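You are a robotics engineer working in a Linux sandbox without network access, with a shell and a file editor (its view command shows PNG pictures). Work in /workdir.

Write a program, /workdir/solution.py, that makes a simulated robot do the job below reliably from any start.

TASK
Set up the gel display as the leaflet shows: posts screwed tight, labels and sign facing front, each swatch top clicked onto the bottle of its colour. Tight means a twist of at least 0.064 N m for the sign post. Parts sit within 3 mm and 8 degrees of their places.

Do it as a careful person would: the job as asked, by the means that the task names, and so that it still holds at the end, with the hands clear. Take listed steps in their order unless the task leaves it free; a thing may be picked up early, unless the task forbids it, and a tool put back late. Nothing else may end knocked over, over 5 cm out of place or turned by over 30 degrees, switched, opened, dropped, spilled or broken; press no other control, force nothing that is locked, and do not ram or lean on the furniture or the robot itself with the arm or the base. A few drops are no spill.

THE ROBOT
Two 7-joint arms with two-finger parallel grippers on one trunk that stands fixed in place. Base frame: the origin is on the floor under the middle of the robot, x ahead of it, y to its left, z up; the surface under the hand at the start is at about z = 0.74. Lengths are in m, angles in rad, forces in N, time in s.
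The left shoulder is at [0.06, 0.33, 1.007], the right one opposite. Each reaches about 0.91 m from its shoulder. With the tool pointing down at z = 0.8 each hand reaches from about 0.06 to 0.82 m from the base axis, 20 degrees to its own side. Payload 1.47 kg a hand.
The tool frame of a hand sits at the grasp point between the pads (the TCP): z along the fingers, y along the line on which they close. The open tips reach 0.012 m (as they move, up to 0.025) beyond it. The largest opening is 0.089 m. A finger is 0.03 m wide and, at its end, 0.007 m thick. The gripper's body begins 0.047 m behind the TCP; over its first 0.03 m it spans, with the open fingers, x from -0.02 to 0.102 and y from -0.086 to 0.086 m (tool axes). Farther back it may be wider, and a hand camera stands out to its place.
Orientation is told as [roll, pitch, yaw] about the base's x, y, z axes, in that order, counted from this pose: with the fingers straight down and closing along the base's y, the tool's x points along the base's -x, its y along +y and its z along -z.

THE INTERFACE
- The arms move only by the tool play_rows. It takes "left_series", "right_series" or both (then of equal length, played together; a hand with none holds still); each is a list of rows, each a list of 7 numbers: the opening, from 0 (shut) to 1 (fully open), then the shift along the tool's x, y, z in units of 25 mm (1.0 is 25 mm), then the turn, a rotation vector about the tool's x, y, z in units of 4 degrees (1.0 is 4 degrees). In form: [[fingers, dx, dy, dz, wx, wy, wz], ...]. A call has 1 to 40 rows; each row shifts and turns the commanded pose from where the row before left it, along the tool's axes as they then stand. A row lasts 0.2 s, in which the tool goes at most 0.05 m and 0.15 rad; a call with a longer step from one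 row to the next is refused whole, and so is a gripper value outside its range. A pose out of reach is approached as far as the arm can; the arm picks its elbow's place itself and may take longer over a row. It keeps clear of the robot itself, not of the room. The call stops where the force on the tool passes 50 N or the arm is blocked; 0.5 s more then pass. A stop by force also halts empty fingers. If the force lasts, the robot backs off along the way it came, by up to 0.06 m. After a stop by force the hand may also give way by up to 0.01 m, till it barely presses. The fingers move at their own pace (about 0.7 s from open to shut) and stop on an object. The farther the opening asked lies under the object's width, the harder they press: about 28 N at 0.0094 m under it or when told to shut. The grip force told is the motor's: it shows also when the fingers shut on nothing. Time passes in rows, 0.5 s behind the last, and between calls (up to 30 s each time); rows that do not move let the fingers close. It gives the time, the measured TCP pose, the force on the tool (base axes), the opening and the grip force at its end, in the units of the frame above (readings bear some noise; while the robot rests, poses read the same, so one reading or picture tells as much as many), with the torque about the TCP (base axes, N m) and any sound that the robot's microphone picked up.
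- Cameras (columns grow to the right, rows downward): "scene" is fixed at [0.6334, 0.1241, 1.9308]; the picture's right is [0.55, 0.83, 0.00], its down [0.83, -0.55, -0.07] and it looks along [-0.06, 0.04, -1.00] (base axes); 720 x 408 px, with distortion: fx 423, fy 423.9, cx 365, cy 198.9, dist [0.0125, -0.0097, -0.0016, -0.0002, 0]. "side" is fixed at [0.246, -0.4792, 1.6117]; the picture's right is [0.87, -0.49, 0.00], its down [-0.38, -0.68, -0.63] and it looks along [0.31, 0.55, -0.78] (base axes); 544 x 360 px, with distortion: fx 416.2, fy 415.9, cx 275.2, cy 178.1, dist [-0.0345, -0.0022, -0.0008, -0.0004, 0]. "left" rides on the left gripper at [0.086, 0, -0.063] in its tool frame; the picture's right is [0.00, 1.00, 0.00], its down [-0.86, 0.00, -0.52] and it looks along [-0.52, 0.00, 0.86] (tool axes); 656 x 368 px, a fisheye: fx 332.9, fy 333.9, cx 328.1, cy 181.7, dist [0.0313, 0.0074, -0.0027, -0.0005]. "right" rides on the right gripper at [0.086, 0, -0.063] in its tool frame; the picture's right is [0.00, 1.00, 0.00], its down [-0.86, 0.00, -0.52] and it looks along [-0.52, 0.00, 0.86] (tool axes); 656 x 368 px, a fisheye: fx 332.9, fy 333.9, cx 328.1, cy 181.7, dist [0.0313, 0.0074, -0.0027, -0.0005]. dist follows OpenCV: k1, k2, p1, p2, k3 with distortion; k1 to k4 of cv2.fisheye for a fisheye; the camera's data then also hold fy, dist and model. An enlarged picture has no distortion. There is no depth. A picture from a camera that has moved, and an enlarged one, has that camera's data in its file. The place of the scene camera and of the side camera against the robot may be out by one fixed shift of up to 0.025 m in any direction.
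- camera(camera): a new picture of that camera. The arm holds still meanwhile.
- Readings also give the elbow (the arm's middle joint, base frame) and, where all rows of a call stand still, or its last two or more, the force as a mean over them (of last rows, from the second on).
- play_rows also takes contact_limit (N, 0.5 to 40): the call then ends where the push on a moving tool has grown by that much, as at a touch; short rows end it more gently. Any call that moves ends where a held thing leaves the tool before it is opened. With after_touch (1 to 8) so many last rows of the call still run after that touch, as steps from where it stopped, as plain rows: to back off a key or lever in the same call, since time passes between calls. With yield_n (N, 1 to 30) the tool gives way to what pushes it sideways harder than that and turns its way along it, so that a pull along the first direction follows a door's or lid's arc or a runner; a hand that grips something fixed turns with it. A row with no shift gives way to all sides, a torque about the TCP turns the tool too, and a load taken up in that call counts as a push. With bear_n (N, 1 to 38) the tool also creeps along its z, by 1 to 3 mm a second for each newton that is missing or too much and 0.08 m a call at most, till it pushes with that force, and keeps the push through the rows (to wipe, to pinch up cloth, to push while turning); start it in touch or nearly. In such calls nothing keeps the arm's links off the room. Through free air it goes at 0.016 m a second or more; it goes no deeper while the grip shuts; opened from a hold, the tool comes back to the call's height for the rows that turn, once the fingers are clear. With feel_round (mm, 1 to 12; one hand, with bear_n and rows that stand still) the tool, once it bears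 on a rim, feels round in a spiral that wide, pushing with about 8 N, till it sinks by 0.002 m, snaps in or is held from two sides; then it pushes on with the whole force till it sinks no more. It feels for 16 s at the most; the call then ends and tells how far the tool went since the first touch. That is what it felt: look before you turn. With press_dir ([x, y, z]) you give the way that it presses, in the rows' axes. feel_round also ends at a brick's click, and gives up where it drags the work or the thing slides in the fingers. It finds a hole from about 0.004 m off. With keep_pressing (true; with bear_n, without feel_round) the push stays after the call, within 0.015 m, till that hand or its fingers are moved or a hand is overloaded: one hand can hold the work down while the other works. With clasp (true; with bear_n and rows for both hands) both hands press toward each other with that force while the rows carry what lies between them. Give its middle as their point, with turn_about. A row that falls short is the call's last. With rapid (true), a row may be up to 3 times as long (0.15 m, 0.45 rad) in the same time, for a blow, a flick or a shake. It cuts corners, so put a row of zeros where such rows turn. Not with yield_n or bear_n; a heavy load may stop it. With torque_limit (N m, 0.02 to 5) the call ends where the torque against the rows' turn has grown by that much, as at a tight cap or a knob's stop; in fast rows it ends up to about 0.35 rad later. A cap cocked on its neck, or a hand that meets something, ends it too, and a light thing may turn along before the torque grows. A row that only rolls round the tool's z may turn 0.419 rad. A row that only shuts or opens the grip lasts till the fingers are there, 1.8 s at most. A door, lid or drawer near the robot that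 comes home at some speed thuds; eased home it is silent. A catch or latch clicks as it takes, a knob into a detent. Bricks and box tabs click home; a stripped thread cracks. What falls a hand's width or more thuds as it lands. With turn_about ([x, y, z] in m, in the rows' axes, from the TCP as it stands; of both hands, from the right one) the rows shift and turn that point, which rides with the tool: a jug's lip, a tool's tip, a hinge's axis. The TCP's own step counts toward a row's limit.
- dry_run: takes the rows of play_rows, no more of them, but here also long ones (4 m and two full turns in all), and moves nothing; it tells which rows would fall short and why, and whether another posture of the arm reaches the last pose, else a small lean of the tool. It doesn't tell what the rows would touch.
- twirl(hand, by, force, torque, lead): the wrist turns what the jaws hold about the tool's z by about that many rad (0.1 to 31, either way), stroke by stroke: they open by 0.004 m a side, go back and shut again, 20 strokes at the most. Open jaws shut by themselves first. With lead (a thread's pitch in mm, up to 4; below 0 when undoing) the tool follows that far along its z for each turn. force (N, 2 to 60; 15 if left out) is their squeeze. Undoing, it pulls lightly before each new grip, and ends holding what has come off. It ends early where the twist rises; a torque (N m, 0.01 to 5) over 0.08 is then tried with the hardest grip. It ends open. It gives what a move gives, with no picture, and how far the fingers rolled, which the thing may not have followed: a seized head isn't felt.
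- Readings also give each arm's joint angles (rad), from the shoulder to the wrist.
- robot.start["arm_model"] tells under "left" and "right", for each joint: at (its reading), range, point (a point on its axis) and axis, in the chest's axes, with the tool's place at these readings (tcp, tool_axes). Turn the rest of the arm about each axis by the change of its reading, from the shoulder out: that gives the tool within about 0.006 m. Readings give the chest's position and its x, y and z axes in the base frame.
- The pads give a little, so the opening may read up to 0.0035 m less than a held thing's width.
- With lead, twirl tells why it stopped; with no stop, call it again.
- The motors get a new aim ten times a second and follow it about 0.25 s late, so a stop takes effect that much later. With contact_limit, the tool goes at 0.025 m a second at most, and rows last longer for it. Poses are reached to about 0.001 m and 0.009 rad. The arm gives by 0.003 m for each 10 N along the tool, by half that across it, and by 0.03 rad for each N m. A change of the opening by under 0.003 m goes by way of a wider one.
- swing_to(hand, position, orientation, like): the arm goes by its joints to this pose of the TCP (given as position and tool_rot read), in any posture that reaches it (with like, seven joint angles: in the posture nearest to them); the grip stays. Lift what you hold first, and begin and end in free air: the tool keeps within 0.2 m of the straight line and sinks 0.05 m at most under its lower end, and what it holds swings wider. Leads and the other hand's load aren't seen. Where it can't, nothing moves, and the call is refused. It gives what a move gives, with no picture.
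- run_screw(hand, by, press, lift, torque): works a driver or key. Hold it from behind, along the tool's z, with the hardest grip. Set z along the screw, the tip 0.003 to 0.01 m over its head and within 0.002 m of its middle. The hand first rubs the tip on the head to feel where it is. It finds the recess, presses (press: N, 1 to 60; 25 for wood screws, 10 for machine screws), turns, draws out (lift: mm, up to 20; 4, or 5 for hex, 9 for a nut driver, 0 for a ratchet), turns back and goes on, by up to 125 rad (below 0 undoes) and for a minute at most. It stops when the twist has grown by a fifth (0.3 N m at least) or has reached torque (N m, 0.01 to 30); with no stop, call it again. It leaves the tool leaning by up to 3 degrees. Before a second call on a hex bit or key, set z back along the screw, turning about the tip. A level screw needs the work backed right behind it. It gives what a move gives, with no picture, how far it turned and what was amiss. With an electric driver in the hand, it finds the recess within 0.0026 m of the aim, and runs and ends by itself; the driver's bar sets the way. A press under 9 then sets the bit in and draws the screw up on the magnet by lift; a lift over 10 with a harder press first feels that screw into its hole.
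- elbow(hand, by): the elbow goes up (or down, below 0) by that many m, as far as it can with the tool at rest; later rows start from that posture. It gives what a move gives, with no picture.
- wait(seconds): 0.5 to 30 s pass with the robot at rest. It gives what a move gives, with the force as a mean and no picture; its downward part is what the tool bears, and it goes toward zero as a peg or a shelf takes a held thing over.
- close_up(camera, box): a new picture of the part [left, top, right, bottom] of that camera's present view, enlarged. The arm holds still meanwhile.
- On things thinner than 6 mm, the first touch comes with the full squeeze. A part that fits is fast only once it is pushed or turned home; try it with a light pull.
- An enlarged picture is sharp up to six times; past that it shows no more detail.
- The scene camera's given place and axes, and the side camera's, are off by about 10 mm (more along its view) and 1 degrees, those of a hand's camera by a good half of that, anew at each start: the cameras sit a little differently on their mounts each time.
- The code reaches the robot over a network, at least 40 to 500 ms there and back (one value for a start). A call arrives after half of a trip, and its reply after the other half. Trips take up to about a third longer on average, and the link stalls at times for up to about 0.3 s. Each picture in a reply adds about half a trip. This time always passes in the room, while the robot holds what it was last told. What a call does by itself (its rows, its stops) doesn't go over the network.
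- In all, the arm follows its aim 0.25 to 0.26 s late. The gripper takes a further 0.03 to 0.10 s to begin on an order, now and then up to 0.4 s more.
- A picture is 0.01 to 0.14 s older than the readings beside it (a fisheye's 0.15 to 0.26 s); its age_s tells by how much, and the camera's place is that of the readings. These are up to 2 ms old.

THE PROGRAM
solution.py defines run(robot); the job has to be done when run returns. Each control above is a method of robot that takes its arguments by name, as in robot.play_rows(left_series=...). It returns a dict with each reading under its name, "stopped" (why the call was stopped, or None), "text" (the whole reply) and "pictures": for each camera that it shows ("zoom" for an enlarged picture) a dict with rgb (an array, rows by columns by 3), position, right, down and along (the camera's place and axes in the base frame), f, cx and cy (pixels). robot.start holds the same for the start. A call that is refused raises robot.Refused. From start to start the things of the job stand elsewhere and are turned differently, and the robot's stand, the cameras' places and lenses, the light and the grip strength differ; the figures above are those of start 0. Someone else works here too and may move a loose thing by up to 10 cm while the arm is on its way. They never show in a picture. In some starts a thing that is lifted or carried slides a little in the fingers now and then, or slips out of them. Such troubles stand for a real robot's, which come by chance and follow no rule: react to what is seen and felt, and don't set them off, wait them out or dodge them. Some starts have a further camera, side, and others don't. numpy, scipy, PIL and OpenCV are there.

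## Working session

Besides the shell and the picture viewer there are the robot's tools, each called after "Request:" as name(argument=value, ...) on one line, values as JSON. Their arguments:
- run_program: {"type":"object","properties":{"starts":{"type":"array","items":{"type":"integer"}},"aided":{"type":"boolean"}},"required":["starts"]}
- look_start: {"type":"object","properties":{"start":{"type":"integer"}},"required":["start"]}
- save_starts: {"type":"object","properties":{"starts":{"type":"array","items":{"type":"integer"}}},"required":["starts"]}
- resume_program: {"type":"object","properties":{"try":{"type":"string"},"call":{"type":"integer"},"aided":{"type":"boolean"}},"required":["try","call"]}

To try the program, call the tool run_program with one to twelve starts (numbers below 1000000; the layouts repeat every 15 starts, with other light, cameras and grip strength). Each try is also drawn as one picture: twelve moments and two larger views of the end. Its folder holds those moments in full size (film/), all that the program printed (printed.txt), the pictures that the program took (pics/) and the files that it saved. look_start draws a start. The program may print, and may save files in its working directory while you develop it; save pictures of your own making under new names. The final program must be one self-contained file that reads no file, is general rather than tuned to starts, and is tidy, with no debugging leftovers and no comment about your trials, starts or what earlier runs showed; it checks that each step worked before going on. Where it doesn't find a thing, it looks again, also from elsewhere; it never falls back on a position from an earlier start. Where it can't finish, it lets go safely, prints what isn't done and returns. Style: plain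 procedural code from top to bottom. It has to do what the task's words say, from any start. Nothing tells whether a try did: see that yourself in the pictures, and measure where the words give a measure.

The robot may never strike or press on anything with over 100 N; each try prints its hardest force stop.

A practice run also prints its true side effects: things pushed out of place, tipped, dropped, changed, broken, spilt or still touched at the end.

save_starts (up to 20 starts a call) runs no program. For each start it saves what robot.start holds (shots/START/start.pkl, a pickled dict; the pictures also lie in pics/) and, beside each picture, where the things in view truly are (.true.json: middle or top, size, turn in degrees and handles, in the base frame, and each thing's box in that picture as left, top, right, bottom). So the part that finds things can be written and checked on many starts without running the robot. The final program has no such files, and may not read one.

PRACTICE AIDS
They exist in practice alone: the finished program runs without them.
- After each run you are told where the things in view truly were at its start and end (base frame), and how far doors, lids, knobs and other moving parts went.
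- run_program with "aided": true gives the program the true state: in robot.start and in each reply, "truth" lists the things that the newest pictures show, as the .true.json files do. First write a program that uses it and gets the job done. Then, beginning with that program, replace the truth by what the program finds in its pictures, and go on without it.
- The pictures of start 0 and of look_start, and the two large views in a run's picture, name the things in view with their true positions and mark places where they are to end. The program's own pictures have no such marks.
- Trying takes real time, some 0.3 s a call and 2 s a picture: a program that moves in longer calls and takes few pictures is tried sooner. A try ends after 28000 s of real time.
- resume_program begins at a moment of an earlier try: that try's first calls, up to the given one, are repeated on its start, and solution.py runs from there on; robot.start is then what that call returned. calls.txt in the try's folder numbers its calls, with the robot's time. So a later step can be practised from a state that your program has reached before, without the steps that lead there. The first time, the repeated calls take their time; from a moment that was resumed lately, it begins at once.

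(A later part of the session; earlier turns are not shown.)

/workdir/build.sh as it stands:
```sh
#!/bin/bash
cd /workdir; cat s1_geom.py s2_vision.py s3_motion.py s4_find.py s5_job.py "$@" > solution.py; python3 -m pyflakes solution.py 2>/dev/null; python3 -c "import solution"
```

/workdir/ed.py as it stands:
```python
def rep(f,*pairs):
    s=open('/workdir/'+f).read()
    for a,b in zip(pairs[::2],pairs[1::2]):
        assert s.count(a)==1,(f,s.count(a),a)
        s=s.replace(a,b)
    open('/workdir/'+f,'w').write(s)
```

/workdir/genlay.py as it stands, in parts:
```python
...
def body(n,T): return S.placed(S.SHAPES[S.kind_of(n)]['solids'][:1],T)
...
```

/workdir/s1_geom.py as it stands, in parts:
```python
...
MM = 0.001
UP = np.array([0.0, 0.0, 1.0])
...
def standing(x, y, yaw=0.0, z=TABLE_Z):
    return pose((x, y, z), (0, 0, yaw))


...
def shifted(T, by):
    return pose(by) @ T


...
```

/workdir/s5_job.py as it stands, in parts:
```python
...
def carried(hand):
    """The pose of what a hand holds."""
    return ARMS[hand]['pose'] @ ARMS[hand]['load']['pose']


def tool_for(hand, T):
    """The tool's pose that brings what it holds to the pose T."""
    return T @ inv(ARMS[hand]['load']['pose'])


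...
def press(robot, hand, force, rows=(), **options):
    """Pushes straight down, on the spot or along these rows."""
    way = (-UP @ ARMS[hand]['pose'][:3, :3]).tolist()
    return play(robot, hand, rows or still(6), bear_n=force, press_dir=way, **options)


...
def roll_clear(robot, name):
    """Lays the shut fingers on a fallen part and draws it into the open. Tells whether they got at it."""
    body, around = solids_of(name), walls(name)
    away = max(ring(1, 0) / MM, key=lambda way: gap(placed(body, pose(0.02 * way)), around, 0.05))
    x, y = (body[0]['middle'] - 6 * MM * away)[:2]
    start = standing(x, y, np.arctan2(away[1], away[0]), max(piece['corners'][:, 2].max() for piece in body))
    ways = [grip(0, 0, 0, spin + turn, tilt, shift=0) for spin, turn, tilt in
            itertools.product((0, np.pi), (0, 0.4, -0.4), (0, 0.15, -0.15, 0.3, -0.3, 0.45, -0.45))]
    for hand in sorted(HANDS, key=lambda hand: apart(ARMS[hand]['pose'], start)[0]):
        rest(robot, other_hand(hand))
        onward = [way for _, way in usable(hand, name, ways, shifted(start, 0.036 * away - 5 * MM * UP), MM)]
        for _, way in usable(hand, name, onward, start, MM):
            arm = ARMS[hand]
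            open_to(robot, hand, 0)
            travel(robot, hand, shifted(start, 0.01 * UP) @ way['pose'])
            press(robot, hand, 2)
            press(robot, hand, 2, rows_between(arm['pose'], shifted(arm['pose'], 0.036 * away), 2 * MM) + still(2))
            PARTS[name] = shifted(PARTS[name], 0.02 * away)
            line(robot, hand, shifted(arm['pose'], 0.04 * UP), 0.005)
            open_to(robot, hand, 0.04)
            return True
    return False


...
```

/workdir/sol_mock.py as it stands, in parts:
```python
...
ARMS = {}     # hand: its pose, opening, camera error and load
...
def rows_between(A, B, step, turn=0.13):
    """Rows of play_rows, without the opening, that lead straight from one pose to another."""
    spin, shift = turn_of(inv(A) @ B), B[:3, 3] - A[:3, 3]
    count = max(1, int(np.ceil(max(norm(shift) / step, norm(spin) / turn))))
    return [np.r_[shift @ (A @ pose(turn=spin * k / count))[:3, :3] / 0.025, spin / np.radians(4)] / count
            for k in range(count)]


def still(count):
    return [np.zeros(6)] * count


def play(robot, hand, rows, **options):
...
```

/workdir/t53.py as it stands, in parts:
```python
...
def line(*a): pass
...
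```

```bash
cd /workdir && sed -n 1,330p s5_job.py
```

```text
# ---------------------------------------------------------------- choosing grips

FINGER_TIP = 0.025
FINGER_HALF = 0.0155
WIDTH = {'bottle': 0.018, 'top': 0.024, 'post': 0.014}
FACETS = {'bottle': 16, 'top': 12, 'post': 24}
SLANT = np.pi / 4

# Where a fallen part can be held, the best place first: the height on its axis, the width there, and the spins
# that suit (degrees; none are given where it is round).
HOLDS = {'bottle': ((0.057, 0.018, ()), (0.02, 0.03, (0, 90, 180, 270))),
         'top': ((0.0065, 0.024, ()), (0.027, 0.013, (90, 270))),
         'post': ((0.11, 0.014, ()), (0.075, 0.014, ()))}


def grip(width, spare, low, spin, tilt, skew=0.0, shift=9 * MM, at=(0, 0)):
    """A way to hold a part: the tool's pose in the part's frame, with the openings before and after.

    The pads reach down to the height low. The tool is spun about the part's upright axis, tilted
    about the line on which it closes, and skewed across it; a skewed part comes round to the pads.
    """
    corner = -np.clip(tilt / 0.4, -1, 1) * shift
    pinch = standing(*at, spin, low + (FINGER_HALF - abs(corner)) * np.sin(abs(tilt))) @ pose(turn=(0, np.pi, 0))
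    tool = pose(turn=(0, tilt, 0)) @ pose((-corner, 0, -FINGER_TIP))
    middle = pose((0, 0, -0.012))
    return {'pose': pinch @ middle @ pose(turn=(skew, 0, 0)) @ inv(middle) @ tool, 'held': inv(pinch @ tool),
            'width': width, 'opening': width + spare, 'tilt': abs(tilt),
            'cost': abs(tilt) + 1.5 * abs(skew) + 3 * np.sqrt(norm(at))}


@functools.cache
def grips(kind):
    """The ways to hold a part that stands."""
    tilts, halves = np.radians([0, 10, -10, 20, -20, 30, -30, 40, -40, 50, -50]), (0, np.pi)
    if kind == 'sign':
        return [grip(0.014, 0.025 + 0.06 * abs(skew), 0.028, spin, tilt, skew)
                for spin, tilt, skew in itertools.product(halves, tilts[:5], np.radians(np.arange(-40, 41, 5)))]
    if kind == 'riser':
        by_sides = [grip(0.048, 0.018 + 0.05 * abs(skew), 0.012, spin, tilt, skew, 0, (x, 0))
                    for spin, tilt, skew, x in itertools.product(halves, tilts, np.radians([0, 8, -8]),
                                                                 (0, 0.035, -0.035, 0.07, -0.07, 0.105, -0.105))
                    if abs(tilt) > 0.4 or not x]
        by_pockets = [grip(0.031, 0.013, 0.0355, spin + np.pi / 2, side * tilt, 0, FINGER_HALF - 3 * MM, (x, 0))
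                      for spin, side, tilt, x in itertools.product(halves, (1, -1), np.radians(np.arange(30, 61, 5)),
                                                                   (0, 0.062, -0.062))]
        return by_sides + by_pockets
    low = {'bottle': 0.045, 'top': 0.002, 'post': 0.108}[kind]
    spins = (np.arange(FACETS[kind]) + 0.5) * 2 * np.pi / FACETS[kind]    # held by its flats, it won't turn in the pads
    centred = [grip(WIDTH[kind], 0.016, low, spin, tilt) for spin, tilt in itertools.product(spins, tilts)]
    by_edge = [grip(WIDTH[kind], 0.012, low, spin, 0, at=side * np.array((np.cos(spin), np.sin(spin))))
               for spin, side in itertools.product(spins, (0.0105, -0.0105))]
    return centred + by_edge


def side_grip(hold, spin, tilt, aside, depth):
    """A way to hold a small part across its axis, with the tool tilted any amount from its head.

    The place held lies this far aside from the middle of the pads and this deep behind their ends.
    """
    height, width, _ = hold
    tool = standing(0, 0, spin, height) @ pose(turn=(0, np.pi + tilt, 0)) @ pose((aside, 0, depth - FINGER_TIP))
    return {'pose': tool, 'held': inv(tool), 'width': width, 'opening': width + 0.012, 'tilt': abs(tilt),
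            'cost': 0.3 * abs(tilt) + 0.003 / (depth + 0.003) + 12 * abs(aside)}


def level_spin(T):
    """The spin of a grip whose pads close level on a part at this pose."""
    return np.arctan2(T[2, 1], T[2, 0])


def side_grips(hold, T):
    """The ways to hold a small part at the pose T, from all sides but from below."""
    spins = np.radians(hold[2]) if hold[2] else level_spin(T) + np.arange(24) * np.pi / 12
    return [side_grip(hold, spin, tilt, aside * MM, depth * MM)
            for spin, tilt in itertools.product(spins, np.arange(-11, 12) * np.pi / 12)
            if (T @ side_grip(hold, spin, tilt, 0, 0)['pose'])[2, 2] < -0.55
            for aside, depth in itertools.product((0, 7, -7, 12, -12), (9, 5, 1.5, 0))]


def standoff(name, T):
    """The pose, back along the tool, at which the fingers are just clear of a part that they would hold at T."""
    if kind_of(name) not in SMALL:
        return T @ pose((0, 0, -0.05))
    corners = apply(inv(T), box_of(name, np.eye(4)))
    return T @ pose((0, 0, min(corners[:, 2].min() - FINGER_TIP, -0.02) - 0.008))


def room(hand, name, way, T, around):
    """How much room the open hand has round a part at the pose T; below zero where it can't take it there."""
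    tool, back = T @ way['pose'], T @ standoff(name, way['pose'])
    if tool[2, 2] > -0.3 or not all(reachable(hand, P) for P in (tool, back, shifted(tool, 0.025 * UP))):
        return -1.0
    least = 0.012
    for P in (tool, shifted(tool, (back - tool)[:3, 3] / 2), back):
        solids = hand_solids(hand, P, way['opening'])
        if lowest(solids) < TABLE_Z + 2 * MM or lowest(solids[:2]) < TABLE_Z + 0.01:
            return -1.0
        least = gap(solids, around, least)
        if least < 0:
            break
    return least


def usable(hand, name, ways, T, margin=3 * MM):
    """Those of the grips that fit round a part at the pose T, each with a cost, the cheapest first."""
    around = [body for body in obstacles(hand, name) if norm(body['middle'] - T[:3, 3]) < body['radius'] + 0.5]
    found = []
    for way in ways:
        clear = room(hand, name, way, T, around)
        if clear > margin:
            roll = abs(roll_of(hand, T @ way['pose']))
            eye = (T @ way['pose'] @ MOUNT)[:3, 3]
            blind = hidden(eye, (box_of(name, T) + T[:3, 3]) / 2 + 0.01 * UP, around, 2 * MM).mean()
            found.append((way['cost'] + 50 * (0.012 - clear) + max(0, roll - 2.2) + 0.02 * roll + 0.3 * blind, way))
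    return sorted(found, key=lambda pair: pair[0])


def settled(way):
    """A grip as it is once the part has come round to the pads."""
    return dict(way, pose=inv(way['held']))


def free_places(hand, name, posture, keep_clear=()):
    """Poses on the open table where a part can wait in a posture, those handy for this hand first."""
    around = surroundings(name) + list(keep_clear)
    spots = sorted(itertools.product(np.arange(0.34, 0.66, 0.03), np.arange(-0.38, 0.48, 0.03)),
                   key=lambda spot: norm(np.subtract(spot, (0.42, 0.28 * SIDE[hand]))))
    for (x, y), yaw in itertools.product(spots, np.arange(12) * np.pi / 6):
        T = standing(x, y, yaw) @ posture
        corners = box_of(name, T)
        if (corners[:, 0].min() > 0.3 and -0.42 < corners[:, 1].min() and corners[:, 1].max() < 0.53
                and gap(placed(SHAPES[kind_of(name)]['solids'], T), around, 0.045) >= 0.045):
            yield T


def way_station(hand, name, ways, posture, onward=(), keep_clear=()):
    """One of these grips and a free place to which it takes a part, where one of the onward grips fits; or None."""
    for T in itertools.islice(free_places(hand, name, posture, keep_clear), 240 if ways else 0):
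        if not onward or all(usable(hand, name, onward, swivelled(T, angle)) for angle in (-0.2, 0.2)):
            for way in ways[:12]:
                if usable(hand, name, [settled(way)], T):
                    return way, T, False


def release(kind, way):
    """The posture in which a grip lets a small part go on the table: standing if it can, else lying; or None."""
    back, across = -way['pose'][:3, 2], way['pose'][:3, 1]
    over = across * (1 if np.cross(back, UP) @ across > 0 else -1)
    fingers = placed(gripper(int(way['opening'] / MM)), way['pose'])
    lean, fall = (0.55, 0.012) if kind == 'top' else (0, 2 * MM)    # a top rights itself
    for angle in (np.clip(way['tilt'] - SLANT, 0, lean), np.pi / 2):
        T = resting(kind, pose(turn=angle * over))
        hover = max(0, 3 * MM - lowest(placed(fingers, T)))
        if abs(way['tilt'] - angle) < SLANT + 0.1 and hover < fall:
            return shifted(T, hover * UP)


def plan_rescue(hand, name, keep_clear):
    """A grip and a free place to stand a small part up, or else to lay it where that can be done."""
    kind, T = kind_of(name), PARTS[name]
    for hold in HOLDS.get(kind, ()):
        options = [(cost, way, release(kind, way)) for cost, way in usable(hand, name, side_grips(hold, T), T, MM)]
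        options = [(cost + lean_of(posture), way, posture) for cost, way, posture in options if posture is not None]
        for _, way, posture in sorted(options, key=lambda option: option[0])[:10]:
            slanted = side_grip(HOLDS[kind][0], level_spin(posture) + np.pi, -SLANT, 0.012, 1.5 * MM)
            found = way_station(hand, name, [way], posture, [slanted] if lean_of(posture) > 1 else [], keep_clear)
            if found:
                return found


def plan(hand, name, goals, keep_clear=()):
    """A grip that takes a part to one of its goals or, failing that, to a place from which another grip does.

    Gives the grip, the pose to which it takes the part, and whether that is a goal; or None.
    """
    kind = kind_of(name)
    steepest = {'post': 0.8, 'sign': 0.4}.get(kind, 0.2)
    here = [] if leans(PARTS[name]) else usable(hand, name, grips(kind), PARTS[name])
    direct = [(cost + more, way, goal) for cost, way in [pair for pair in here if pair[1]['tilt'] < steepest][:40]
              for goal in goals for more, _ in usable(hand, name, [settled(way)], goal)]
    if direct:
        return *min(direct, key=lambda option: option[0])[1:], True
    upright = [way for way in grips(kind) if way['cost'] == 0]
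    onward = [way for goal in goals[:2] for _, way in usable(hand, name, upright, goal)[:8]]
    if onward or not goals:
        return way_station(hand, name, [way for _, way in here], np.eye(4), onward, keep_clear)


def choose(robot, hand, name, goals, keep_clear=()):
    """Plans with this hand or else with the other. Gives the hand and its plan, or None."""
    for plainly, hand in itertools.product((True, False), (hand, other_hand(hand))):
        rest(robot, other_hand(hand))
        found = plan(hand, name, goals, keep_clear) if plainly else plan_rescue(hand, name, keep_clear)
        if found:
            return hand, *found


def grip_in_place(robot, name):
    """A hand and an upright grip for a part that stands at its place."""
    upright = [way for way in grips(kind_of(name)) if way['cost'] < 0.2]
    for hand in sorted(HANDS, key=lambda hand: apart(ARMS[hand]['pose'], PARTS[name])[0]):
        rest(robot, other_hand(hand))
        ways = usable(hand, name, [way for way in upright if kind_of(name) != 'post' or not way['tilt']], PARTS[name])
        if ways:
            return hand, ways[0][1]
    raise Setback(f'no grip was found for the {name} at its place')


# ---------------------------------------------------------------- picking and placing

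HELD = 0.63    # the share of its edges that a part shows at the least where it truly lies in the hand


def close_on(robot, hand, name, way):
    """Comes up to a part, looks once more, and shuts the fingers on it."""
    kind, arm = kind_of(name), ARMS[hand]
    back = standoff(name, way['pose'])
    open_to(robot, hand, way['opening'])
    travel(robot, hand, PARTS[name] @ back)
    view = look(robot, hand, near(box_of(name), arm['pose'][:3, 3]))
    spin = 0 if leans(PARTS[name]) else {'post': 0, 'bottle': 0, 'top': 0.05}.get(kind, 0.01)
    T, share = refine(kind, [view], PARTS[name], 1.5 * MM, spin, 3 * MM, surroundings(name))
    if share < SURE['fallen' if leans(T) else kind] or apart(T, PARTS[name])[0] > 5 * MM:
        raise Setback(f'the {name} has moved')
    if kind == 'top':    # this look and the earlier ones tell its turn equally well
        T = swivelled(T, wrap(yaw_of(PARTS[name]) - yaw_of(T)) / 2)
    relocate(name, T)
    rows = rows_between(arm['pose'], T @ back, 0.005) + rows_between(T @ back, T @ way['pose'], 0.005)
    stopped = play(robot, hand, rows + still(2), contact_limit=5)['stopped']
    if apart(arm['pose'], T @ way['pose'])[0] > (3 if stopped else 5) * MM:
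        line(robot, hand, T @ back)
        raise Setback(f'the {hand} hand met something at the {name}')
    open_to(robot, hand, 0)


def near(points, centre, reach=0.09):
    """The points, each drawn in to within reach of the centre."""
    return centre + (points - centre) * np.minimum(1, reach / norm((points - centre)[:, :2]))[:, None] ** (1, 1, 0)


def take_hold(robot, hand, name, way):
    arm = ARMS[hand]
    close_on(robot, hand, name, way)
    short = (inv(arm['pose']) @ PARTS.pop(name) @ way['pose'])[:3, 3]
    arm['load'] = {'name': name, 'pose': shifted(way['held'], short * (1, 0, 1)), 'way': settled(way)}


def pick_up(robot, hand, name, way):
    take_hold(robot, hand, name, way)
    line(robot, hand, shifted(ARMS[hand]['pose'], 0.025 * UP), 0.005)
    open_to(robot, hand, 0)
    check_hold(hand)
    if kind_of(name) not in SMALL:
        measure_load(robot, hand, [hand])


def check_hold(hand):
    arm = ARMS[hand]
    if abs(arm['width'] - arm['load']['way']['width']) > 5 * MM:
        raise Setback(f"the {arm['load']['name']} is not rightly in the {hand} hand")


def carried(hand):
    """The pose of what a hand holds."""
    return ARMS[hand]['pose'] @ ARMS[hand]['load']['pose']


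def tool_for(hand, T):
    """The tool's pose that brings what it holds to the pose T."""
    return T @ inv(ARMS[hand]['load']['pose'])


def fit_load(robot, hand, eyes, border=0.01):
    """Finds how a part lies in the hand, by these hands' cameras. Gives that pose, its share and the pictures."""
    arm, load = ARMS[hand], ARMS[hand]['load']
    kind, box = kind_of(load['name']), box_of(load['name'], carried(hand))
    views = [look(robot, eye, near(box, arm['pose'][:3, 3]) if eye == hand else box, border) for eye in eyes]
    pads, down = pose((0, 0, 0.015)), unit(-UP @ arm['pose'][:3, :3] * (1, 0, 1))
    spread = (3 * MM, 0.3 * MM, 2 * MM if len(eyes) > 1 or kind == 'riser' else 1e-6, 0.004, 0.03)
    slides, found = (*np.arange(0, SLIDE[kind] + 0.005, 0.008), -0.008), (None, 0.0)
    for swung, slid in itertools.product((0, 0.12, -0.12, 0.25, -0.25), slides):
        def held(p):
            shift = (slid + p[0]) * down + (0, p[1], 0) + p[2] * np.cross((0, 1, 0), down)
            return pads @ pose(shift, (p[3], swung + p[4], 0)) @ inv(pads) @ load['pose']

        p, share = align(SHAPES[kind], views, lambda p, view: inv(view['pose']) @ arm['pose'] @ held(p),
                         spread, 6 * MM, surroundings())
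        if found[0] is None or share > found[1] + 0.05:
            found = held(p), share
        if share > 0.83:
            break
    return *found, views


def measure_load(robot, hand, eyes, border=0.01):
    """Checks that the part is still held, and notes where it has slid to. Gives the pictures."""
    load = ARMS[hand]['load']
    check_hold(hand)
    held, share, views = fit_load(robot, hand, eyes, border)
    if share < HELD:
        raise Setback(f"the {load['name']} has slid in the {hand} hand")
    shift, turn = apart(held, load['pose'])
    if len(eyes) > 1 or shift > 2.2 * MM or turn > 0.07:
        load['pose'] = held
    return views


def lower(robot, hand, goal, force=3.0):
    """Brings the load over its goal and down till it touches."""
    above = shifted(goal, UP * (carried(hand) - goal)[2, 3])
    line(robot, hand, tool_for(hand, above))
    rows = rows_between(ARMS[hand]['pose'], tool_for(hand, shifted(goal, -0.03 * UP)), 2 * MM)
    return play(robot, hand, rows + still(1), contact_limit=force)


def press(robot, hand, force, rows=(), **options):
    """Pushes straight down, on the spot or along these rows."""
    way = (-UP @ ARMS[hand]['pose'][:3, :3]).tolist()
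    return play(robot, hand, rows or still(6), bear_n=force, press_dir=way, **options)


def raise_load(robot, hand, by):
    """Lifts the load gently. Tells whether it came free."""
    rows = rows_between(ARMS[hand]['pose'], shifted(ARMS[hand]['pose'], by * UP), 3 * MM)
    return not play(robot, hand, rows + still(2), contact_limit=6)['stopped']


def let_go(robot, hand):
```

```bash
cd /workdir && sed -n 470,706p s5_job.py; grep -h "SETBACK\|LAID\|AFTER\|ROLLED\|RECOV\|Error\|press<roll" runs/035_*/debug.txt
```

```text
    pick = cost.argmin()
    poses = [standing(m.real, m.imag, np.angle(w)) for m, w in zip(middles[:, pick], ways[:, pick])]
    return (peg[pick].real, peg[pick].imag, 0), poses, sorted(name for name in in_way if in_way[name][pick])


def pull(robot, peg, poses):
    """Pinches a peg and draws the plinth along."""
    points = [apply(T, peg) for T in poses]
    hand = nearer_hand(robot, points[0])
    arm, around, options = ARMS[hand], obstacles(hand, 'plinth'), []
    for spin, tilt in itertools.product(np.arange(24) * np.pi / 12, (0, 0.2, -0.2)):
        way = grip(0.0095, 0.02, 0.0245, spin, tilt, at=peg[:2])
        tools = [shifted(poses[0] @ way['pose'], point - points[0]) for point in points[::4]]
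        if all(reachable(hand, T) and reachable(hand, T @ pose((0, 0, -0.05))) for T in tools):
            clear = min(gap(hand_solids(hand, T, way['opening']), around) for T in tools)
            creep = abs(unit(points[-1] - points[0]) @ tools[0][:3, 0])
            options.append((abs(tilt) + 0.1 * abs(roll_of(hand, tools[3])) + 0.3 * creep - 30 * clear, clear, way))
    if not options or min(options, key=lambda option: option[0])[1] < 5 * MM:
        raise Setback('no grip was found for the plinth')
    way = min(options, key=lambda option: option[0])[2]
    close_on(robot, hand, 'plinth', way)
    try:
        if abs(arm['width'] - way['width']) > 5 * MM:
            raise Setback('the peg was missed')
        tools = [shifted(arm['pose'], point - points[0]) for point in points]
        move(robot, hand, [row for A, B in zip(tools, tools[1:]) for row in rows_between(A, B, 0.008)])
        relocate('plinth', poses[-1])
    finally:
        open_to(robot, hand, way['opening'])
        line(robot, hand, arm['pose'] @ pose((0, 0, -0.05)))


def bring_plinth(robot):
    """Step 1: stands the plinth where both hands reach all of it."""
    for _ in range(4):
        P = PARTS['plinth']
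        if strain(flat_points(P[:3, 3]), np.exp(1j * yaw_of(P))) < (0.01 if FITTED else 0):
            return
        peg, poses, in_way = plan_pull()
        path = [body for T in poses[::2] for body in placed(SHAPES['plinth']['solids'][:1], T)]
        for name in in_way:
            if not move_aside(robot, name, path):
                raise Setback(f'no grip was found to move the {name} aside')
        pull(robot, peg, poses)
        survey(robot)
    raise Setback('the plinth is not within reach')


# ---------------------------------------------------------------- the job

DEPTH = {'post': 0.010, 'riser': 0.012, 'bottle': 0.008, 'top': 0.010, 'sign': 0.009}


def call_watcher(robot, hand):
    """Brings the other hand's camera to see the load from the side. Gives the hands that see it."""
    watcher, tool = other_hand(hand), ARMS[hand]['pose']
    side = tool[:2, 1] * np.sign(tool[:2, 1] @ (SHOULDER[watcher] - tool[:3, 3])[:2])
    box = box_of(ARMS[hand]['load']['name'], carried(hand))
    travel(robot, watcher, viewpoint(watcher, box, 0.28, 1.0, np.arctan2(side[1], side[0])))
    return [hand, watcher]


def seat(robot, hand, name, spin):
    """Takes the load to its place and works it home. Spin is the turn about its axis that it may keep."""
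    kind, base, arm = kind_of(name), base_of(name), ARMS[hand]
    eyes = [hand]
    for tries in range(3):
        travel(robot, hand, tool_for(hand, shifted(goal_of(name) @ spin, (DEPTH[kind] + SLIDE[kind] + 2 * MM) * UP)))
        if len(eyes) == 1 and (tries or kind in ('post', 'sign')):
            eyes = call_watcher(robot, hand)
        views = measure_load(robot, hand, eyes, 0.035)
        screens = surroundings(base) + placed(SHAPES[kind]['solids'], carried(hand))
        T, share = refine(kind_of(base), views, PARTS[base], 1.5 * MM, 0.005, 3 * MM, screens)
        if share < SURE[kind_of(base)]:
            raise Setback(f'the {base} has moved')
        relocate(base, T)
        replies = [lower(robot, hand, goal_of(name) @ spin)]
        check_hold(hand)
        for options in ({}, {'feel_round': 3}):
            if off_goal(name, carried(hand))[1] > 2.5 * MM:
                replies.append(press(robot, hand, 8, **options))
        replies.append(press(robot, hand, 10))
        clicked = any(reply.get('heard') for reply in replies)
        if kind == 'top' and not clicked:
            clicked = press(robot, hand, 18).get('heard')
        press(robot, hand, 1)
        if kind == 'top' and clicked:
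            return
        held, share, _ = fit_load(robot, hand, eyes[-1:])
        aside, high, _ = off_goal(name, arm['pose'] @ held if share > SURE[kind] else carried(hand))
        if aside < 4.5 * MM and high < 4 * MM:
            return
        if not raise_load(robot, hand, DEPTH[kind] + 0.012 - high):
            press(robot, hand, 10)
            press(robot, hand, 1)
            return
    raise Setback(f'the {name} would not go home')


def fetch(robot, name):
    """Brings a loose part to its place and lets it go there. Gives the hand that did it."""
    for _ in range(6):
        if name not in PARTS:
            raise Setback(f'the {name} was not seen')
        hand = nearer_hand(robot, PARTS[name][:3, 3])
        stands = inspect(robot, hand, name)
        found = choose(robot, hand, name, goals_of(name) if stands else [])
        if not found:
            make_room(robot, name)
            continue
        hand, way, place, final = found
        pick_up(robot, hand, name, way)
        if final:
            seat(robot, hand, name, inv(goal_of(name)) @ place)
            let_go(robot, hand)
            rest(robot, other_hand(hand))
            return hand
        set_down(robot, hand, place)
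    raise Setback(f'the {name} could not be brought to its place')


def adjust(robot, name):
    """Turns a part that stands at its place to the front, and presses it home. Gives the hand that did it."""
    pair = [part for part in (f'{colour_of(name)} top', f'{colour_of(name)} bottle') if at_place(part)]
    name = pair[0] if pair else name
    hand, way = grip_in_place(robot, name)
    take_hold(robot, hand, name, way)
    check_hold(hand)
    if pair:    # a clicked top and its bottle turn as one
        turn = np.mean([wrap(yaw_of(PARTS['plinth']) - yaw_of(PARTS.get(part, carried(hand)))) for part in pair])
        line(robot, hand, tool_for(hand, swivelled(carried(hand), turn)))
        PARTS.update({part: swivelled(PARTS[part], turn) for part in pair[1:]})
    press(robot, hand, 12)
    press(robot, hand, 1)
    let_go(robot, hand)
    return hand


def install(robot, name):
    """Fits a part, and checks by sight that it sits well."""
    kind = kind_of(name)
    hand = adjust(robot, name) if at_place(name) else fetch(robot, name)
    for again, turn in ((True, 0.06 if kind == 'bottle' else 0.12), (True, 0.12), (False, 0.12)):
        view = look(robot, hand, near(box_of(name), ARMS[hand]['pose'][:3, 3], 0.13))
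        if not see_at_place(robot, hand, name, [view], SURE[kind]):
            break
        if sits_well(name, turn):
            FITTED.append(name)
            return
        if not again or kind not in ('bottle', 'top'):
            break
        hand = adjust(robot, name)
    raise Setback(f'the {name} does not sit well in its place')


def tighten(robot, name):
    """Screws a post that stands on its stud tight."""
    hand, way = grip_in_place(robot, name)
    close_on(robot, hand, name, way)
    tight = any('rose to the torque' in note(robot.twirl(hand=hand, by=25, force=20, torque=0.1, lead=1.0))['text']
                for _ in range(3))
    open_to(robot, hand, way['opening'])
    line(robot, hand, shifted(ARMS[hand]['pose'], 0.06 * UP), 0.008)
    if not tight:
        raise Setback(f'the {name} did not get tight')
    TIGHT.append(name)
    PARTS[name] = goal_of(name)
    sight_plinth(robot, hand)


def free_hand(robot, hand):
    """Puts what a hand still holds on the table."""
    arm = ARMS[hand]
    note(robot.wait(seconds=0.5))
    if not arm['load'] or arm['width'] < 5 * MM:
        arm['load'] = None
        return open_to(robot, hand, max(arm['width'], 0.04))
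    rest(robot, other_hand(hand))
    name = arm['load']['name']
    if not raise_load(robot, hand, 0.015) and arm['width'] > 5 * MM:
        press(robot, hand, 2)
        return let_go(robot, hand)
    for posture in (np.eye(4), shifted(resting(kind_of(name), carried(hand)), 6 * MM * UP)):
        found = way_station(hand, name, [arm['load']['way']], posture)
        if found:
            return set_down(robot, hand, found[1], 0.04)
    raise Setback(f'no place was found to put down the {name}')


def open_steps():
    return [name for name in STEPS if name not in FITTED or name in POSTS and name not in TIGHT]


def work(robot):
    """Does the steps that are still open, in the leaflet's order."""
    clear_display(robot)
    if 'riser' not in FITTED:
        bring_plinth(robot)
    for name in open_steps():
        if name not in FITTED:
            install(robot, name)
        if name in POSTS:
            tighten(robot, name)
    audit(robot)
    if open_steps():
        raise Setback('the last look shows that not all sits well')


def attempt(step, *arguments):
    """Runs a step, and tells whether it went through. No trouble may keep the robot from letting go safely."""
    try:
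        step(*arguments)
        return True
    except Exception as trouble:
        print('Setback:', str(trouble)[:90])
        return False


def carry_on(robot):
    for hand in HANDS:
        free_hand(robot, hand)
    (survey if SCENE['tied'] else get_bearings)(robot)
    work(robot)


def run(robot):
    for hand in HANDS:
        ARMS[hand] = {'opening': 1.0, 'drift': np.eye(4), 'error': np.eye(4), 'grey': np.ones(3), 'load': None}
    note(robot.start)
    for hand in HANDS:
        attempt(swing, robot, hand, rest_pose(hand))
    setbacks = []
    while setbacks.count(len(open_steps())) < 5 and not attempt(carry_on, robot):
        setbacks.append(len(open_steps()))
    for step, hand in itertools.product((free_hand, rest), HANDS):
        attempt(step, robot, hand)
    print('Not done: ' + ', '.join(open_steps()) if open_steps() else 'The display is set up.')
 102  346.1 LAID green top side 1 gap 1.4 axis.n 0.71 (498.1 -44.5 756.0 y53.9 l113.2)
 105  364.8   play_rows play<press<roll_clear {'bear_n': 2} z 0.7963 F [-0.5, -0.3, 0.1] w 0.0
 106  369.4   play_rows play<press<roll_clear {'bear_n': 2} z 0.7856 F [-0.2, -0.6, 0.6] w 0.0
 108  373.7 ROLLED True
 116  391.8 AFTER gap 5.5 axis.n 0.65 (496.7 -49.6 755.8 y54.7 l110.9)
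 142  479.5 RECOVERED (429.2 -283.8 754.1 y12.2 l90.0)
 182  594.8 LAID red top side 3 gap -0.6 axis.n 0.85 (429.5 111.6 755.7 y-119.8 l110.8)
 185  614.5   play_rows play<press<roll_clear {'bear_n': 2} z 0.796 F [-0.7, -0.4, -0.2] w 0.0
 186  619.1   play_rows play<press<roll_clear {'bear_n': 2} z 0.7838 F [-0.1, -0.2, -0.4] w 0.0
 188  623.4 ROLLED True
 196  641.8 AFTER gap 0.0 axis.n 0.87 (428.0 111.4 755.6 y-108.5 l109.7)
 227  756.3 RECOVERED (397.2 278.2 740.0 y62.6 l0.0)
 269  883.2 LAID purple top side 1 gap 0.1 axis.n 0.83 (502.4 -40.4 756.8 y-26.5 l113.5)
 272  903.6   play_rows play<press<roll_clear {'bear_n': 2} z 0.7971 F [0.1, 0.3, 0.6] w 0.0
 273  908.1   play_rows play<press<roll_clear {'bear_n': 2} z 0.7839 F [0.9, -0.7, 0.9] w 0.0
 275  912.5 ROLLED True
 283  931.0 AFTER gap -0.3 axis.n 0.82 (503.9 -39.8 758.1 y-112.3 l114.4)
 305 1018.6 SETBACK the right hand was stopped: stopped in row 36 (right hand): the held thing left the tool; the commanded pose is now the measured one move<travel<set_down<move_aside<trial<traced<attempt<attempt<work
 351 1158.5 RECOVERED (369.3 -233.2 740.0 y-0.1 l0.0)
AssertionError
AssertionError
 415 1358.2 SETBACK the purple top has moved close_on<take_hold<pick_up<trial<traced<attempt<attempt<work<carry_on
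```

```bash
cd /workdir && cat > /tmp/p.py <<'EOF'
from ed import rep
rep('s5_job.py',
"""    x, y = (body[0]['middle'] - 6 * MM * away)[:2]
    start = standing(x, y, np.arctan2(away[1], away[0]), max(piece['corners'][:, 2].max() for piece in body))
""",
"""    x, y = (body[0]['middle'] - 6 * MM * away)[:2]
    start = standing(x, y, np.arctan2(away[1], away[0]), body[0]['corners'][:, 2].max())
""",
"""            press(robot, hand, 2)
            press(robot, hand, 2, rows_between(arm['pose'], shifted(arm['pose'], 0.036 * away), 2 * MM) + still(2))
""",
"""            touch_down(robot, hand, shifted(arm['pose'], -0.02 * UP), 1.5)
            press(robot, hand, 3, rows_between(arm['pose'], shifted(arm['pose'], 0.036 * away), 2 * MM) + still(2))
""",
"""def lower(robot, hand, goal, force=3.0):
    \"\"\"Brings the load over its goal and down till it touches.\"\"\"
    above = shifted(goal, UP * (carried(hand) - goal)[2, 3])
    line(robot, hand, tool_for(hand, above))
    rows = rows_between(ARMS[hand]['pose'], tool_for(hand, shifted(goal, -0.03 * UP)), 2 * MM)
    return play(robot, hand, rows + still(1), contact_limit=force)
""",
"""def touch_down(robot, hand, farthest, force):
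    return play(robot, hand, rows_between(ARMS[hand]['pose'], farthest, 2 * MM) + still(1), contact_limit=force)


def lower(robot, hand, goal, force=3.0):
    \"\"\"Brings the load over its goal and down till it touches.\"\"\"
    above = shifted(goal, UP * (carried(hand) - goal)[2, 3])
    line(robot, hand, tool_for(hand, above))
    return touch_down(robot, hand, tool_for(hand, shifted(goal, -0.03 * UP)), force)
""")
EOF
python3 /tmp/p.py 2>&1 || PYTHONPATH=. python3 /tmp/p.py; grep -n "'top'" s1_geom.py s2_vision.py | head; sed -n 1,234p s1_geom.py
```

```text
s1_geom.py:182:    'top': {
s1_geom.py:196:SMALL = ('bottle', 'top', 'post')
"""Sets up the gel display: posts, riser, back bottles and tops, front bottles and tops, sign.

Lengths are in m and angles in rad. A pose is a 4 x 4 matrix in the base frame. A part's own
frame has its origin in the middle of its foot, z up and its front toward -y.
"""
import functools
import itertools

import cv2
import numpy as np
from scipy.optimize import linear_sum_assignment
from scipy.spatial import ConvexHull
from scipy.spatial.transform import Rotation

MM = 0.001
UP = np.array([0.0, 0.0, 1.0])
TABLE_Z = 0.74
HALF_TURN = np.diag([-1.0, -1.0, 1.0, 1.0])

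# ---------------------------------------------------------------- poses


def pose(position=(0, 0, 0), turn=(0, 0, 0)):
    T = np.eye(4)
    T[:3, :3] = cv2.Rodrigues(np.array(turn, float))[0]
    T[:3, 3] = position
    return T


def standing(x, y, yaw=0.0, z=TABLE_Z):
    return pose((x, y, z), (0, 0, yaw))


def spun(angle):
    return pose(turn=(0, 0, angle))


def inv(T):
    return np.linalg.inv(T)


def apply(T, points):
    return np.asarray(points, float) @ T[:3, :3].T + T[:3, 3]


def shifted(T, by):
    return pose(by) @ T


def swivelled(T, angle):
    """A pose turned about the upright through its origin."""
    return pose(T[:3, 3], (0, 0, angle)) @ pose(-T[:3, 3]) @ T


def turn_of(T):
    return Rotation.from_matrix(T[:3, :3]).as_rotvec()


def yaw_of(T):
    return np.arctan2(T[1, 0], T[0, 0])


def lean_of(T):
    return np.arccos(np.clip(T[2, 2], -1, 1))


def apart(A, B):
    """The distance and the angle between two poses."""
    return norm(A[:3, 3] - B[:3, 3]), norm(turn_of(inv(A) @ B))


def leans(T):
    return lean_of(T) > 0.15


def norm(v):
    return np.linalg.norm(v, axis=-1)


def unit(v):
    return v / norm(v)[..., None]


def wrap(angle):
    return (angle + np.pi) % (2 * np.pi) - np.pi


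# ---------------------------------------------------------------- shapes (given in mm)


def oblong(a, b, z):
    """A level rectangle with half sides a and b."""
    return np.array([[a, b, z], [-a, b, z], [-a, -b, z], [a, -b, z]]) * MM


def ring(r, z, at=(0, 0), power=2):
    """A level circle or, with a higher power, a rounded square."""
    way = np.exp(1j * np.arange(32) * np.pi / 16)
    way *= r * (abs(way.real) ** power + abs(way.imag) ** power) ** (-1 / power)
    return np.c_[way.real + at[0], way.imag + at[1], np.full(32, z)] * MM


def panel(x0, x1, z0, z1, y):
    """An upright rectangle that faces the front."""
    return np.array([[x0, y, z0], [x1, y, z0], [x1, y, z1], [x0, y, z1]]) * MM


def nail():
    """A swatch nail: a shell bent round an upright axis, with its bulge toward the front."""
    levels = ((0.63, 13.4), (0.97, 17), (1.0, 25), (0.82, 30), (0.58, 33.5), (0.27, 36.4))
    return np.array([(r * np.sin(t), 6.7 - r * np.cos(t), z)
                     for half, z in levels for t in np.linspace(-half, half, 7) for r in (7.3, 8.5)]) * MM


def solid(paint, *rings):
    """A convex body round these points."""
    hull = ConvexHull(np.vstack(rings))
    corners = hull.points[hull.vertices]
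    middle = (corners.max(0) + corners.min(0)) / 2
    return {'paint': paint, 'corners': corners, 'planes': np.unique(hull.equations.round(6), axis=0),
            'middle': middle, 'radius': norm(corners - middle).max()}


def rod(paint, r, z0, z1, at=(0, 0)):
    return solid(paint, ring(r, z0, at), ring(r, z1, at))


def block(paint, x, y, z):
    return solid(paint, np.array(list(itertools.product(x, y, z))) * MM)


def placed(solids, T):
    """The solids, carried to a pose."""
    back = inv(T)
    return [dict(body, corners=apply(T, body['corners']), planes=body['planes'] @ back, middle=apply(T, body['middle']))
            for body in solids]


def gap(these, those, enough=0.03):
    """At least how far apart two sets of solids are; below zero where they overlap."""
    least = enough
    for a, b in itertools.product(these, those):
        between = a['middle'] - b['middle']
        if between @ between < (a['radius'] + b['radius'] + max(least, 0)) ** 2:
            least = min(least, max((p['corners'] @ q['planes'][:, :3].T + q['planes'][:, 3]).min(0).max()
                                   for p, q in ((a, b), (b, a))))
    return least


def mark(paint, outline):
    """A flat outline on a face, counter-clockwise as seen from outside."""
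    normal = np.cross(outline, np.roll(outline, -1, 0)).sum(0)
    return {'paint': paint, 'outline': outline, 'normal': unit(normal)}


SLOTS_X = (-93, -31, 31, 93)
FRONT_Y, BACK_Y = -46, 18
PEGS = ((-62, BACK_Y), (62, BACK_Y))
STUDS = ((-110.2, 61.2), (110.2, 61.2))

# 'own' stands for the colour of a bottle or top.
SHAPES = {
    'leaflet': {
        'solids': [solid('cream', panel(-210, 210, 0, 1, 0), panel(-210, 210, 0, 262, 151.5))],
        'marks': []},
    'holder': {
        'solids': [block('slate', (-135, 135), (-45, 45), (0, 10))],
        'marks': []},
    'plinth': {
        'solids': [block('cream', (-140, 140), (-76, 76), (1, 21.8))]
        + [rod('brass', 4.6, 22, 33.5, at) for at in PEGS] + [rod('brass', 2.8, 22, 33, at) for at in STUDS],
        'marks': [mark('cream', oblong(140, 76, 21.8))]
        + [mark('shade', ring(15.6, 22, (x, FRONT_Y), 10)) for x in SLOTS_X]},
    'riser': {
        'solids': [block('rose', (-125, 125), (-24, 24), (1, 41.8))],
        'marks': [mark('rose', oblong(125, 23.9, 41.8))] + [mark('rose', ring(15.6, 42, (x, 0), 10)) for x in SLOTS_X]},
    'bottle': {
        'solids': [solid('own', *(ring(r, z, power=4.85) for r, z in
                                  ((13.8, 0), (15, 3), (15, 33.5), (14.2, 37.1), (12.5, 38.9)))),
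                   solid('black', ring(8.87, 40.3), ring(8.87, 70.8), ring(7.8, 72))],
        'marks': [mark('white', panel(-10, 10, 13.3, 31.7, -15.4))]},
    'top': {
        'solids': [rod('collar', 12, 0.3, 12.8), solid('own', nail())],
        'marks': [mark('own', ring(11.4, 13.4)), mark('collar', ring(12, 0.2)[::-1]),
                  mark('shade', ring(9.2, 0.1)[::-1])]},
    'post': {
        'solids': [solid('brass', ring(6.8, 13.5), ring(6.8, 149.6), ring(6.4, 150.2)),
                   solid('shine', ring(6.4, 0), ring(6.9, 0.6), ring(6.9, 12.6)),
                   solid('shine', ring(2.85, 150.2), ring(2.85, 157.4), ring(1.8, 158.9))],
        'marks': [mark('shine', ring(6.8, 150.1))]},
    'sign': {
        'solids': [block('plum', (-127.9, 127.9), (-6.7, 6.7), (3, 54.6))],
        'marks': [mark('white', panel(-122.6, 122.6, 4.5, 50.4, -7.2))]},
}

SMALL = ('bottle', 'top', 'post')


def middle_of(kind, T):
    return apply(T, SHAPES[kind]['solids'][0]['middle'])


def foot_of(kind, T):
    """The point under a part's middle that is level with its lowest corner."""
    return np.r_[middle_of(kind, T)[:2], min(apply(T, body['corners'])[:, 2].min() for body in SHAPES[kind]['solids'])]


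def resting(kind, T):
    """A part's pose, moved so that it rests on the origin."""
    return shifted(T, -foot_of(kind, T))


# Ranges of hue (degrees), saturation and brightness, with the table's grey counted as 1.
PAINTS = {
    'red': ((-11, 8), (0.42, 1), (0.25, 9)),
    'orange': ((9, 31), (0.45, 1), (0.55, 9)),
    'yellow': ((42, 62), (0.42, 1), (0.7, 9)),
    'green': ((85, 140), (0.25, 1), (0.25, 9)),
    'teal': ((165, 200), (0.3, 1), (0.25, 9)),
    'blue': ((210, 245), (0.33, 1), (0.25, 9)),
    'purple': ((255, 295), (0.28, 1), (0.25, 9)),
    'pink': ((-38, -11), (0.2, 0.6), (0.75, 9)),
    'brass': ((27, 48), (0.19, 0.75), (0.3, 1.3)),
    'shine': ((27, 48), (0.19, 0.75), (0.3, 9)),
    'rose': ((-3, 27), (0.12, 0.38), (0.7, 9)),
    'plum': ((-55, -8), (0.18, 0.7), (0.2, 0.9)),
    'slate': ((-60, 300), (0, 0.3), (0.25, 0.67)),
    'black': ((-60, 300), (0, 0.5), (0, 0.5)),
    'cream': ((10, 75), (0.025, 0.2), (1.2, 9)),
    'collar': ((-60, 300), (0, 0.2), (1.2, 9)),
    'shade': ((-60, 300), (0, 1), (0, 1.2)),
    'grey': ((-60, 300), (0, 0.15), (0.6, 9)),
    'white': ((-60, 300), (0, 0.25), (0.7, 9)),
}
```

```bash
cd /workdir && ./build.sh dbg.py e15.py
```

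```text
(no output)
```

Request:
run_program(starts=[140,141], aided=true)

```text
start 140: the program ran to its end; ended at 1667 s after 449 calls; force stops 0; side effects: none; picture: runs/036_start140/film.png
truly, at the start (base frame, m): display plinth middle [0.658, 0.062, 0.757], turned -170.0 degrees; display sign middle [0.818, -0.32, 0.777], turned -90.0 degrees; display riser middle [0.857, 0.375, 0.761], turned -84.0 degrees; red gel bottle middle [0.716, 0.377, 0.776], turned -88.0 degrees; orange gel bottle middle [0.555, 0.273, 0.776], turned -106.0 degrees; yellow gel bottle middle [0.713, 0.195, 0.776], turned -80.0 degrees; green gel bottle middle [0.55, 0.45, 0.776], turned -95.0 degrees; teal gel bottle middle [0.563, 0.219, 0.776], turned -101.0 degrees; blue gel bottle middle [0.765, 0.207, 0.776], turned -75.0 degrees; purple gel bottle middle [0.638, 0.412, 0.776], turned -38.0 degrees; pink gel bottle middle [0.773, 0.391, 0.776], turned -83.0 degrees; sign post middle [0.763, -0.274, 0.829], turned -90.0 degrees; sign post middle [0.762, -0.364, 0.829], turned -90.0 degrees; red swatch top middle [0.524, -0.162, 0.758], turned -91.0 degrees; orange swatch top middle [0.64, -0.278, 0.758], turned -129.0 degrees; yellow swatch top middle [0.716, -0.103, 0.758], turned -120.0 degrees
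truly, at the end (base frame, m): display plinth middle [0.489, 0.022, 0.757], turned 180.0 degrees; display sign middle [0.818, -0.32, 0.777], turned -90.0 degrees; display riser middle [0.857, 0.375, 0.761], turned -84.0 degrees; red gel bottle middle [0.716, 0.377, 0.776], turned -88.0 degrees; orange gel bottle middle [0.555, 0.273, 0.776], turned -106.0 degrees; yellow gel bottle middle [0.713, 0.195, 0.776], turned -80.0 degrees; green gel bottle middle [0.55, 0.45, 0.776], turned -95.0 degrees; teal gel bottle middle [0.563, 0.219, 0.776], turned -101.0 degrees; blue gel bottle middle [0.765, 0.207, 0.776], turned -75.0 degrees; purple gel bottle middle [0.638, 0.412, 0.776], turned -38.0 degrees; pink gel bottle middle [0.773, 0.391, 0.776], turned -83.0 degrees; sign post middle [0.763, -0.274, 0.829], turned -90.0 degrees; sign post middle [0.762, -0.364, 0.829], turned -90.0 degrees; red swatch top middle [0.393, 0.21, 0.752], turned 146.0 degrees; orange swatch top middle [0.64, -0.278, 0.758], turned -129.0 degrees; yellow swatch top middle [0.716, -0.103, 0.758], turned -120.0 degrees
Setback: 
Setback: 
Not done: first post, second post, riser, red bottle, orange bottle, yellow bottle, green bottle, red top, orange top, yellow top, green top, teal bottle, blue bottle, purple bottle, pink bottle, teal top, blue top, purple top, pink top, sign

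start 141: the program ran to its end; ended at 1719 s after 472 calls; force stops 0; side effects: none; picture: runs/036_start141/film.png
truly, at the start (base frame, m): display plinth middle [0.616, 0.059, 0.757], turned -3.0 degrees; display sign middle [0.827, -0.197, 0.777], turned -80.0 degrees; display riser middle [0.782, 0.348, 0.761], turned -96.0 degrees; red gel bottle middle [0.694, 0.389, 0.776], turned -64.0 degrees; orange gel bottle middle [0.591, 0.289, 0.776], turned 167.0 degrees; yellow gel bottle middle [0.681, 0.238, 0.776], turned -94.0 degrees; green gel bottle middle [0.705, 0.505, 0.776], turned 69.0 degrees; teal gel bottle middle [0.625, 0.214, 0.776], turned -72.0 degrees; blue gel bottle middle [0.702, 0.299, 0.776], turned -122.0 degrees; purple gel bottle middle [0.53, 0.341, 0.776], turned -61.0 degrees; pink gel bottle middle [0.616, 0.413, 0.776], turned 46.0 degrees; sign post middle [0.764, -0.162, 0.829], turned -80.0 degrees; sign post middle [0.779, -0.25, 0.829], turned -80.0 degrees; red swatch top middle [0.515, -0.249, 0.758], turned -85.0 degrees; orange swatch top middle [0.588, -0.38, 0.758], turned -91.0 degrees; yellow swatch top middle [0.636, -0.058, 0.758], turned -176.0 degrees
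truly, at the end (base frame, m): display plinth middle [0.491, -0.017, 0.757], turned 24.0 degrees; display sign middle [0.827, -0.197, 0.777], turned -80.0 degrees; display riser middle [0.782, 0.348, 0.761], turned -96.0 degrees; red gel bottle middle [0.694, 0.389, 0.776], turned -64.0 degrees; orange gel bottle middle [0.591, 0.289, 0.776], turned 167.0 degrees; yellow gel bottle middle [0.681, 0.238, 0.776], turned -94.0 degrees; green gel bottle middle [0.705, 0.505, 0.776], turned 69.0 degrees; teal gel bottle middle [0.625, 0.214, 0.776], turned -72.0 degrees; blue gel bottle middle [0.702, 0.299, 0.776], turned -122.0 degrees; purple gel bottle middle [0.53, 0.341, 0.776], turned -61.0 degrees; pink gel bottle middle [0.616, 0.413, 0.776], turned 46.0 degrees; sign post middle [0.764, -0.162, 0.829], turned -80.0 degrees; sign post middle [0.779, -0.25, 0.829], turned -80.0 degrees; red swatch top middle [0.418, 0.319, 0.752], turned 153.0 degrees; orange swatch top middle [0.588, -0.38, 0.758], turned -91.0 degrees; yellow swatch top middle [0.636, -0.058, 0.758], turned -176.0 degrees
Setback: the green top is not rightly in the right hand
Setback: 
Not done: first post, second post, riser, red bottle, orange bottle, yellow bottle, green bottle, red top, orange top, yellow top, green top, teal bottle, blue bottle, purple bottle, pink bottle, teal top, blue top, purple top, pink top, sign
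```

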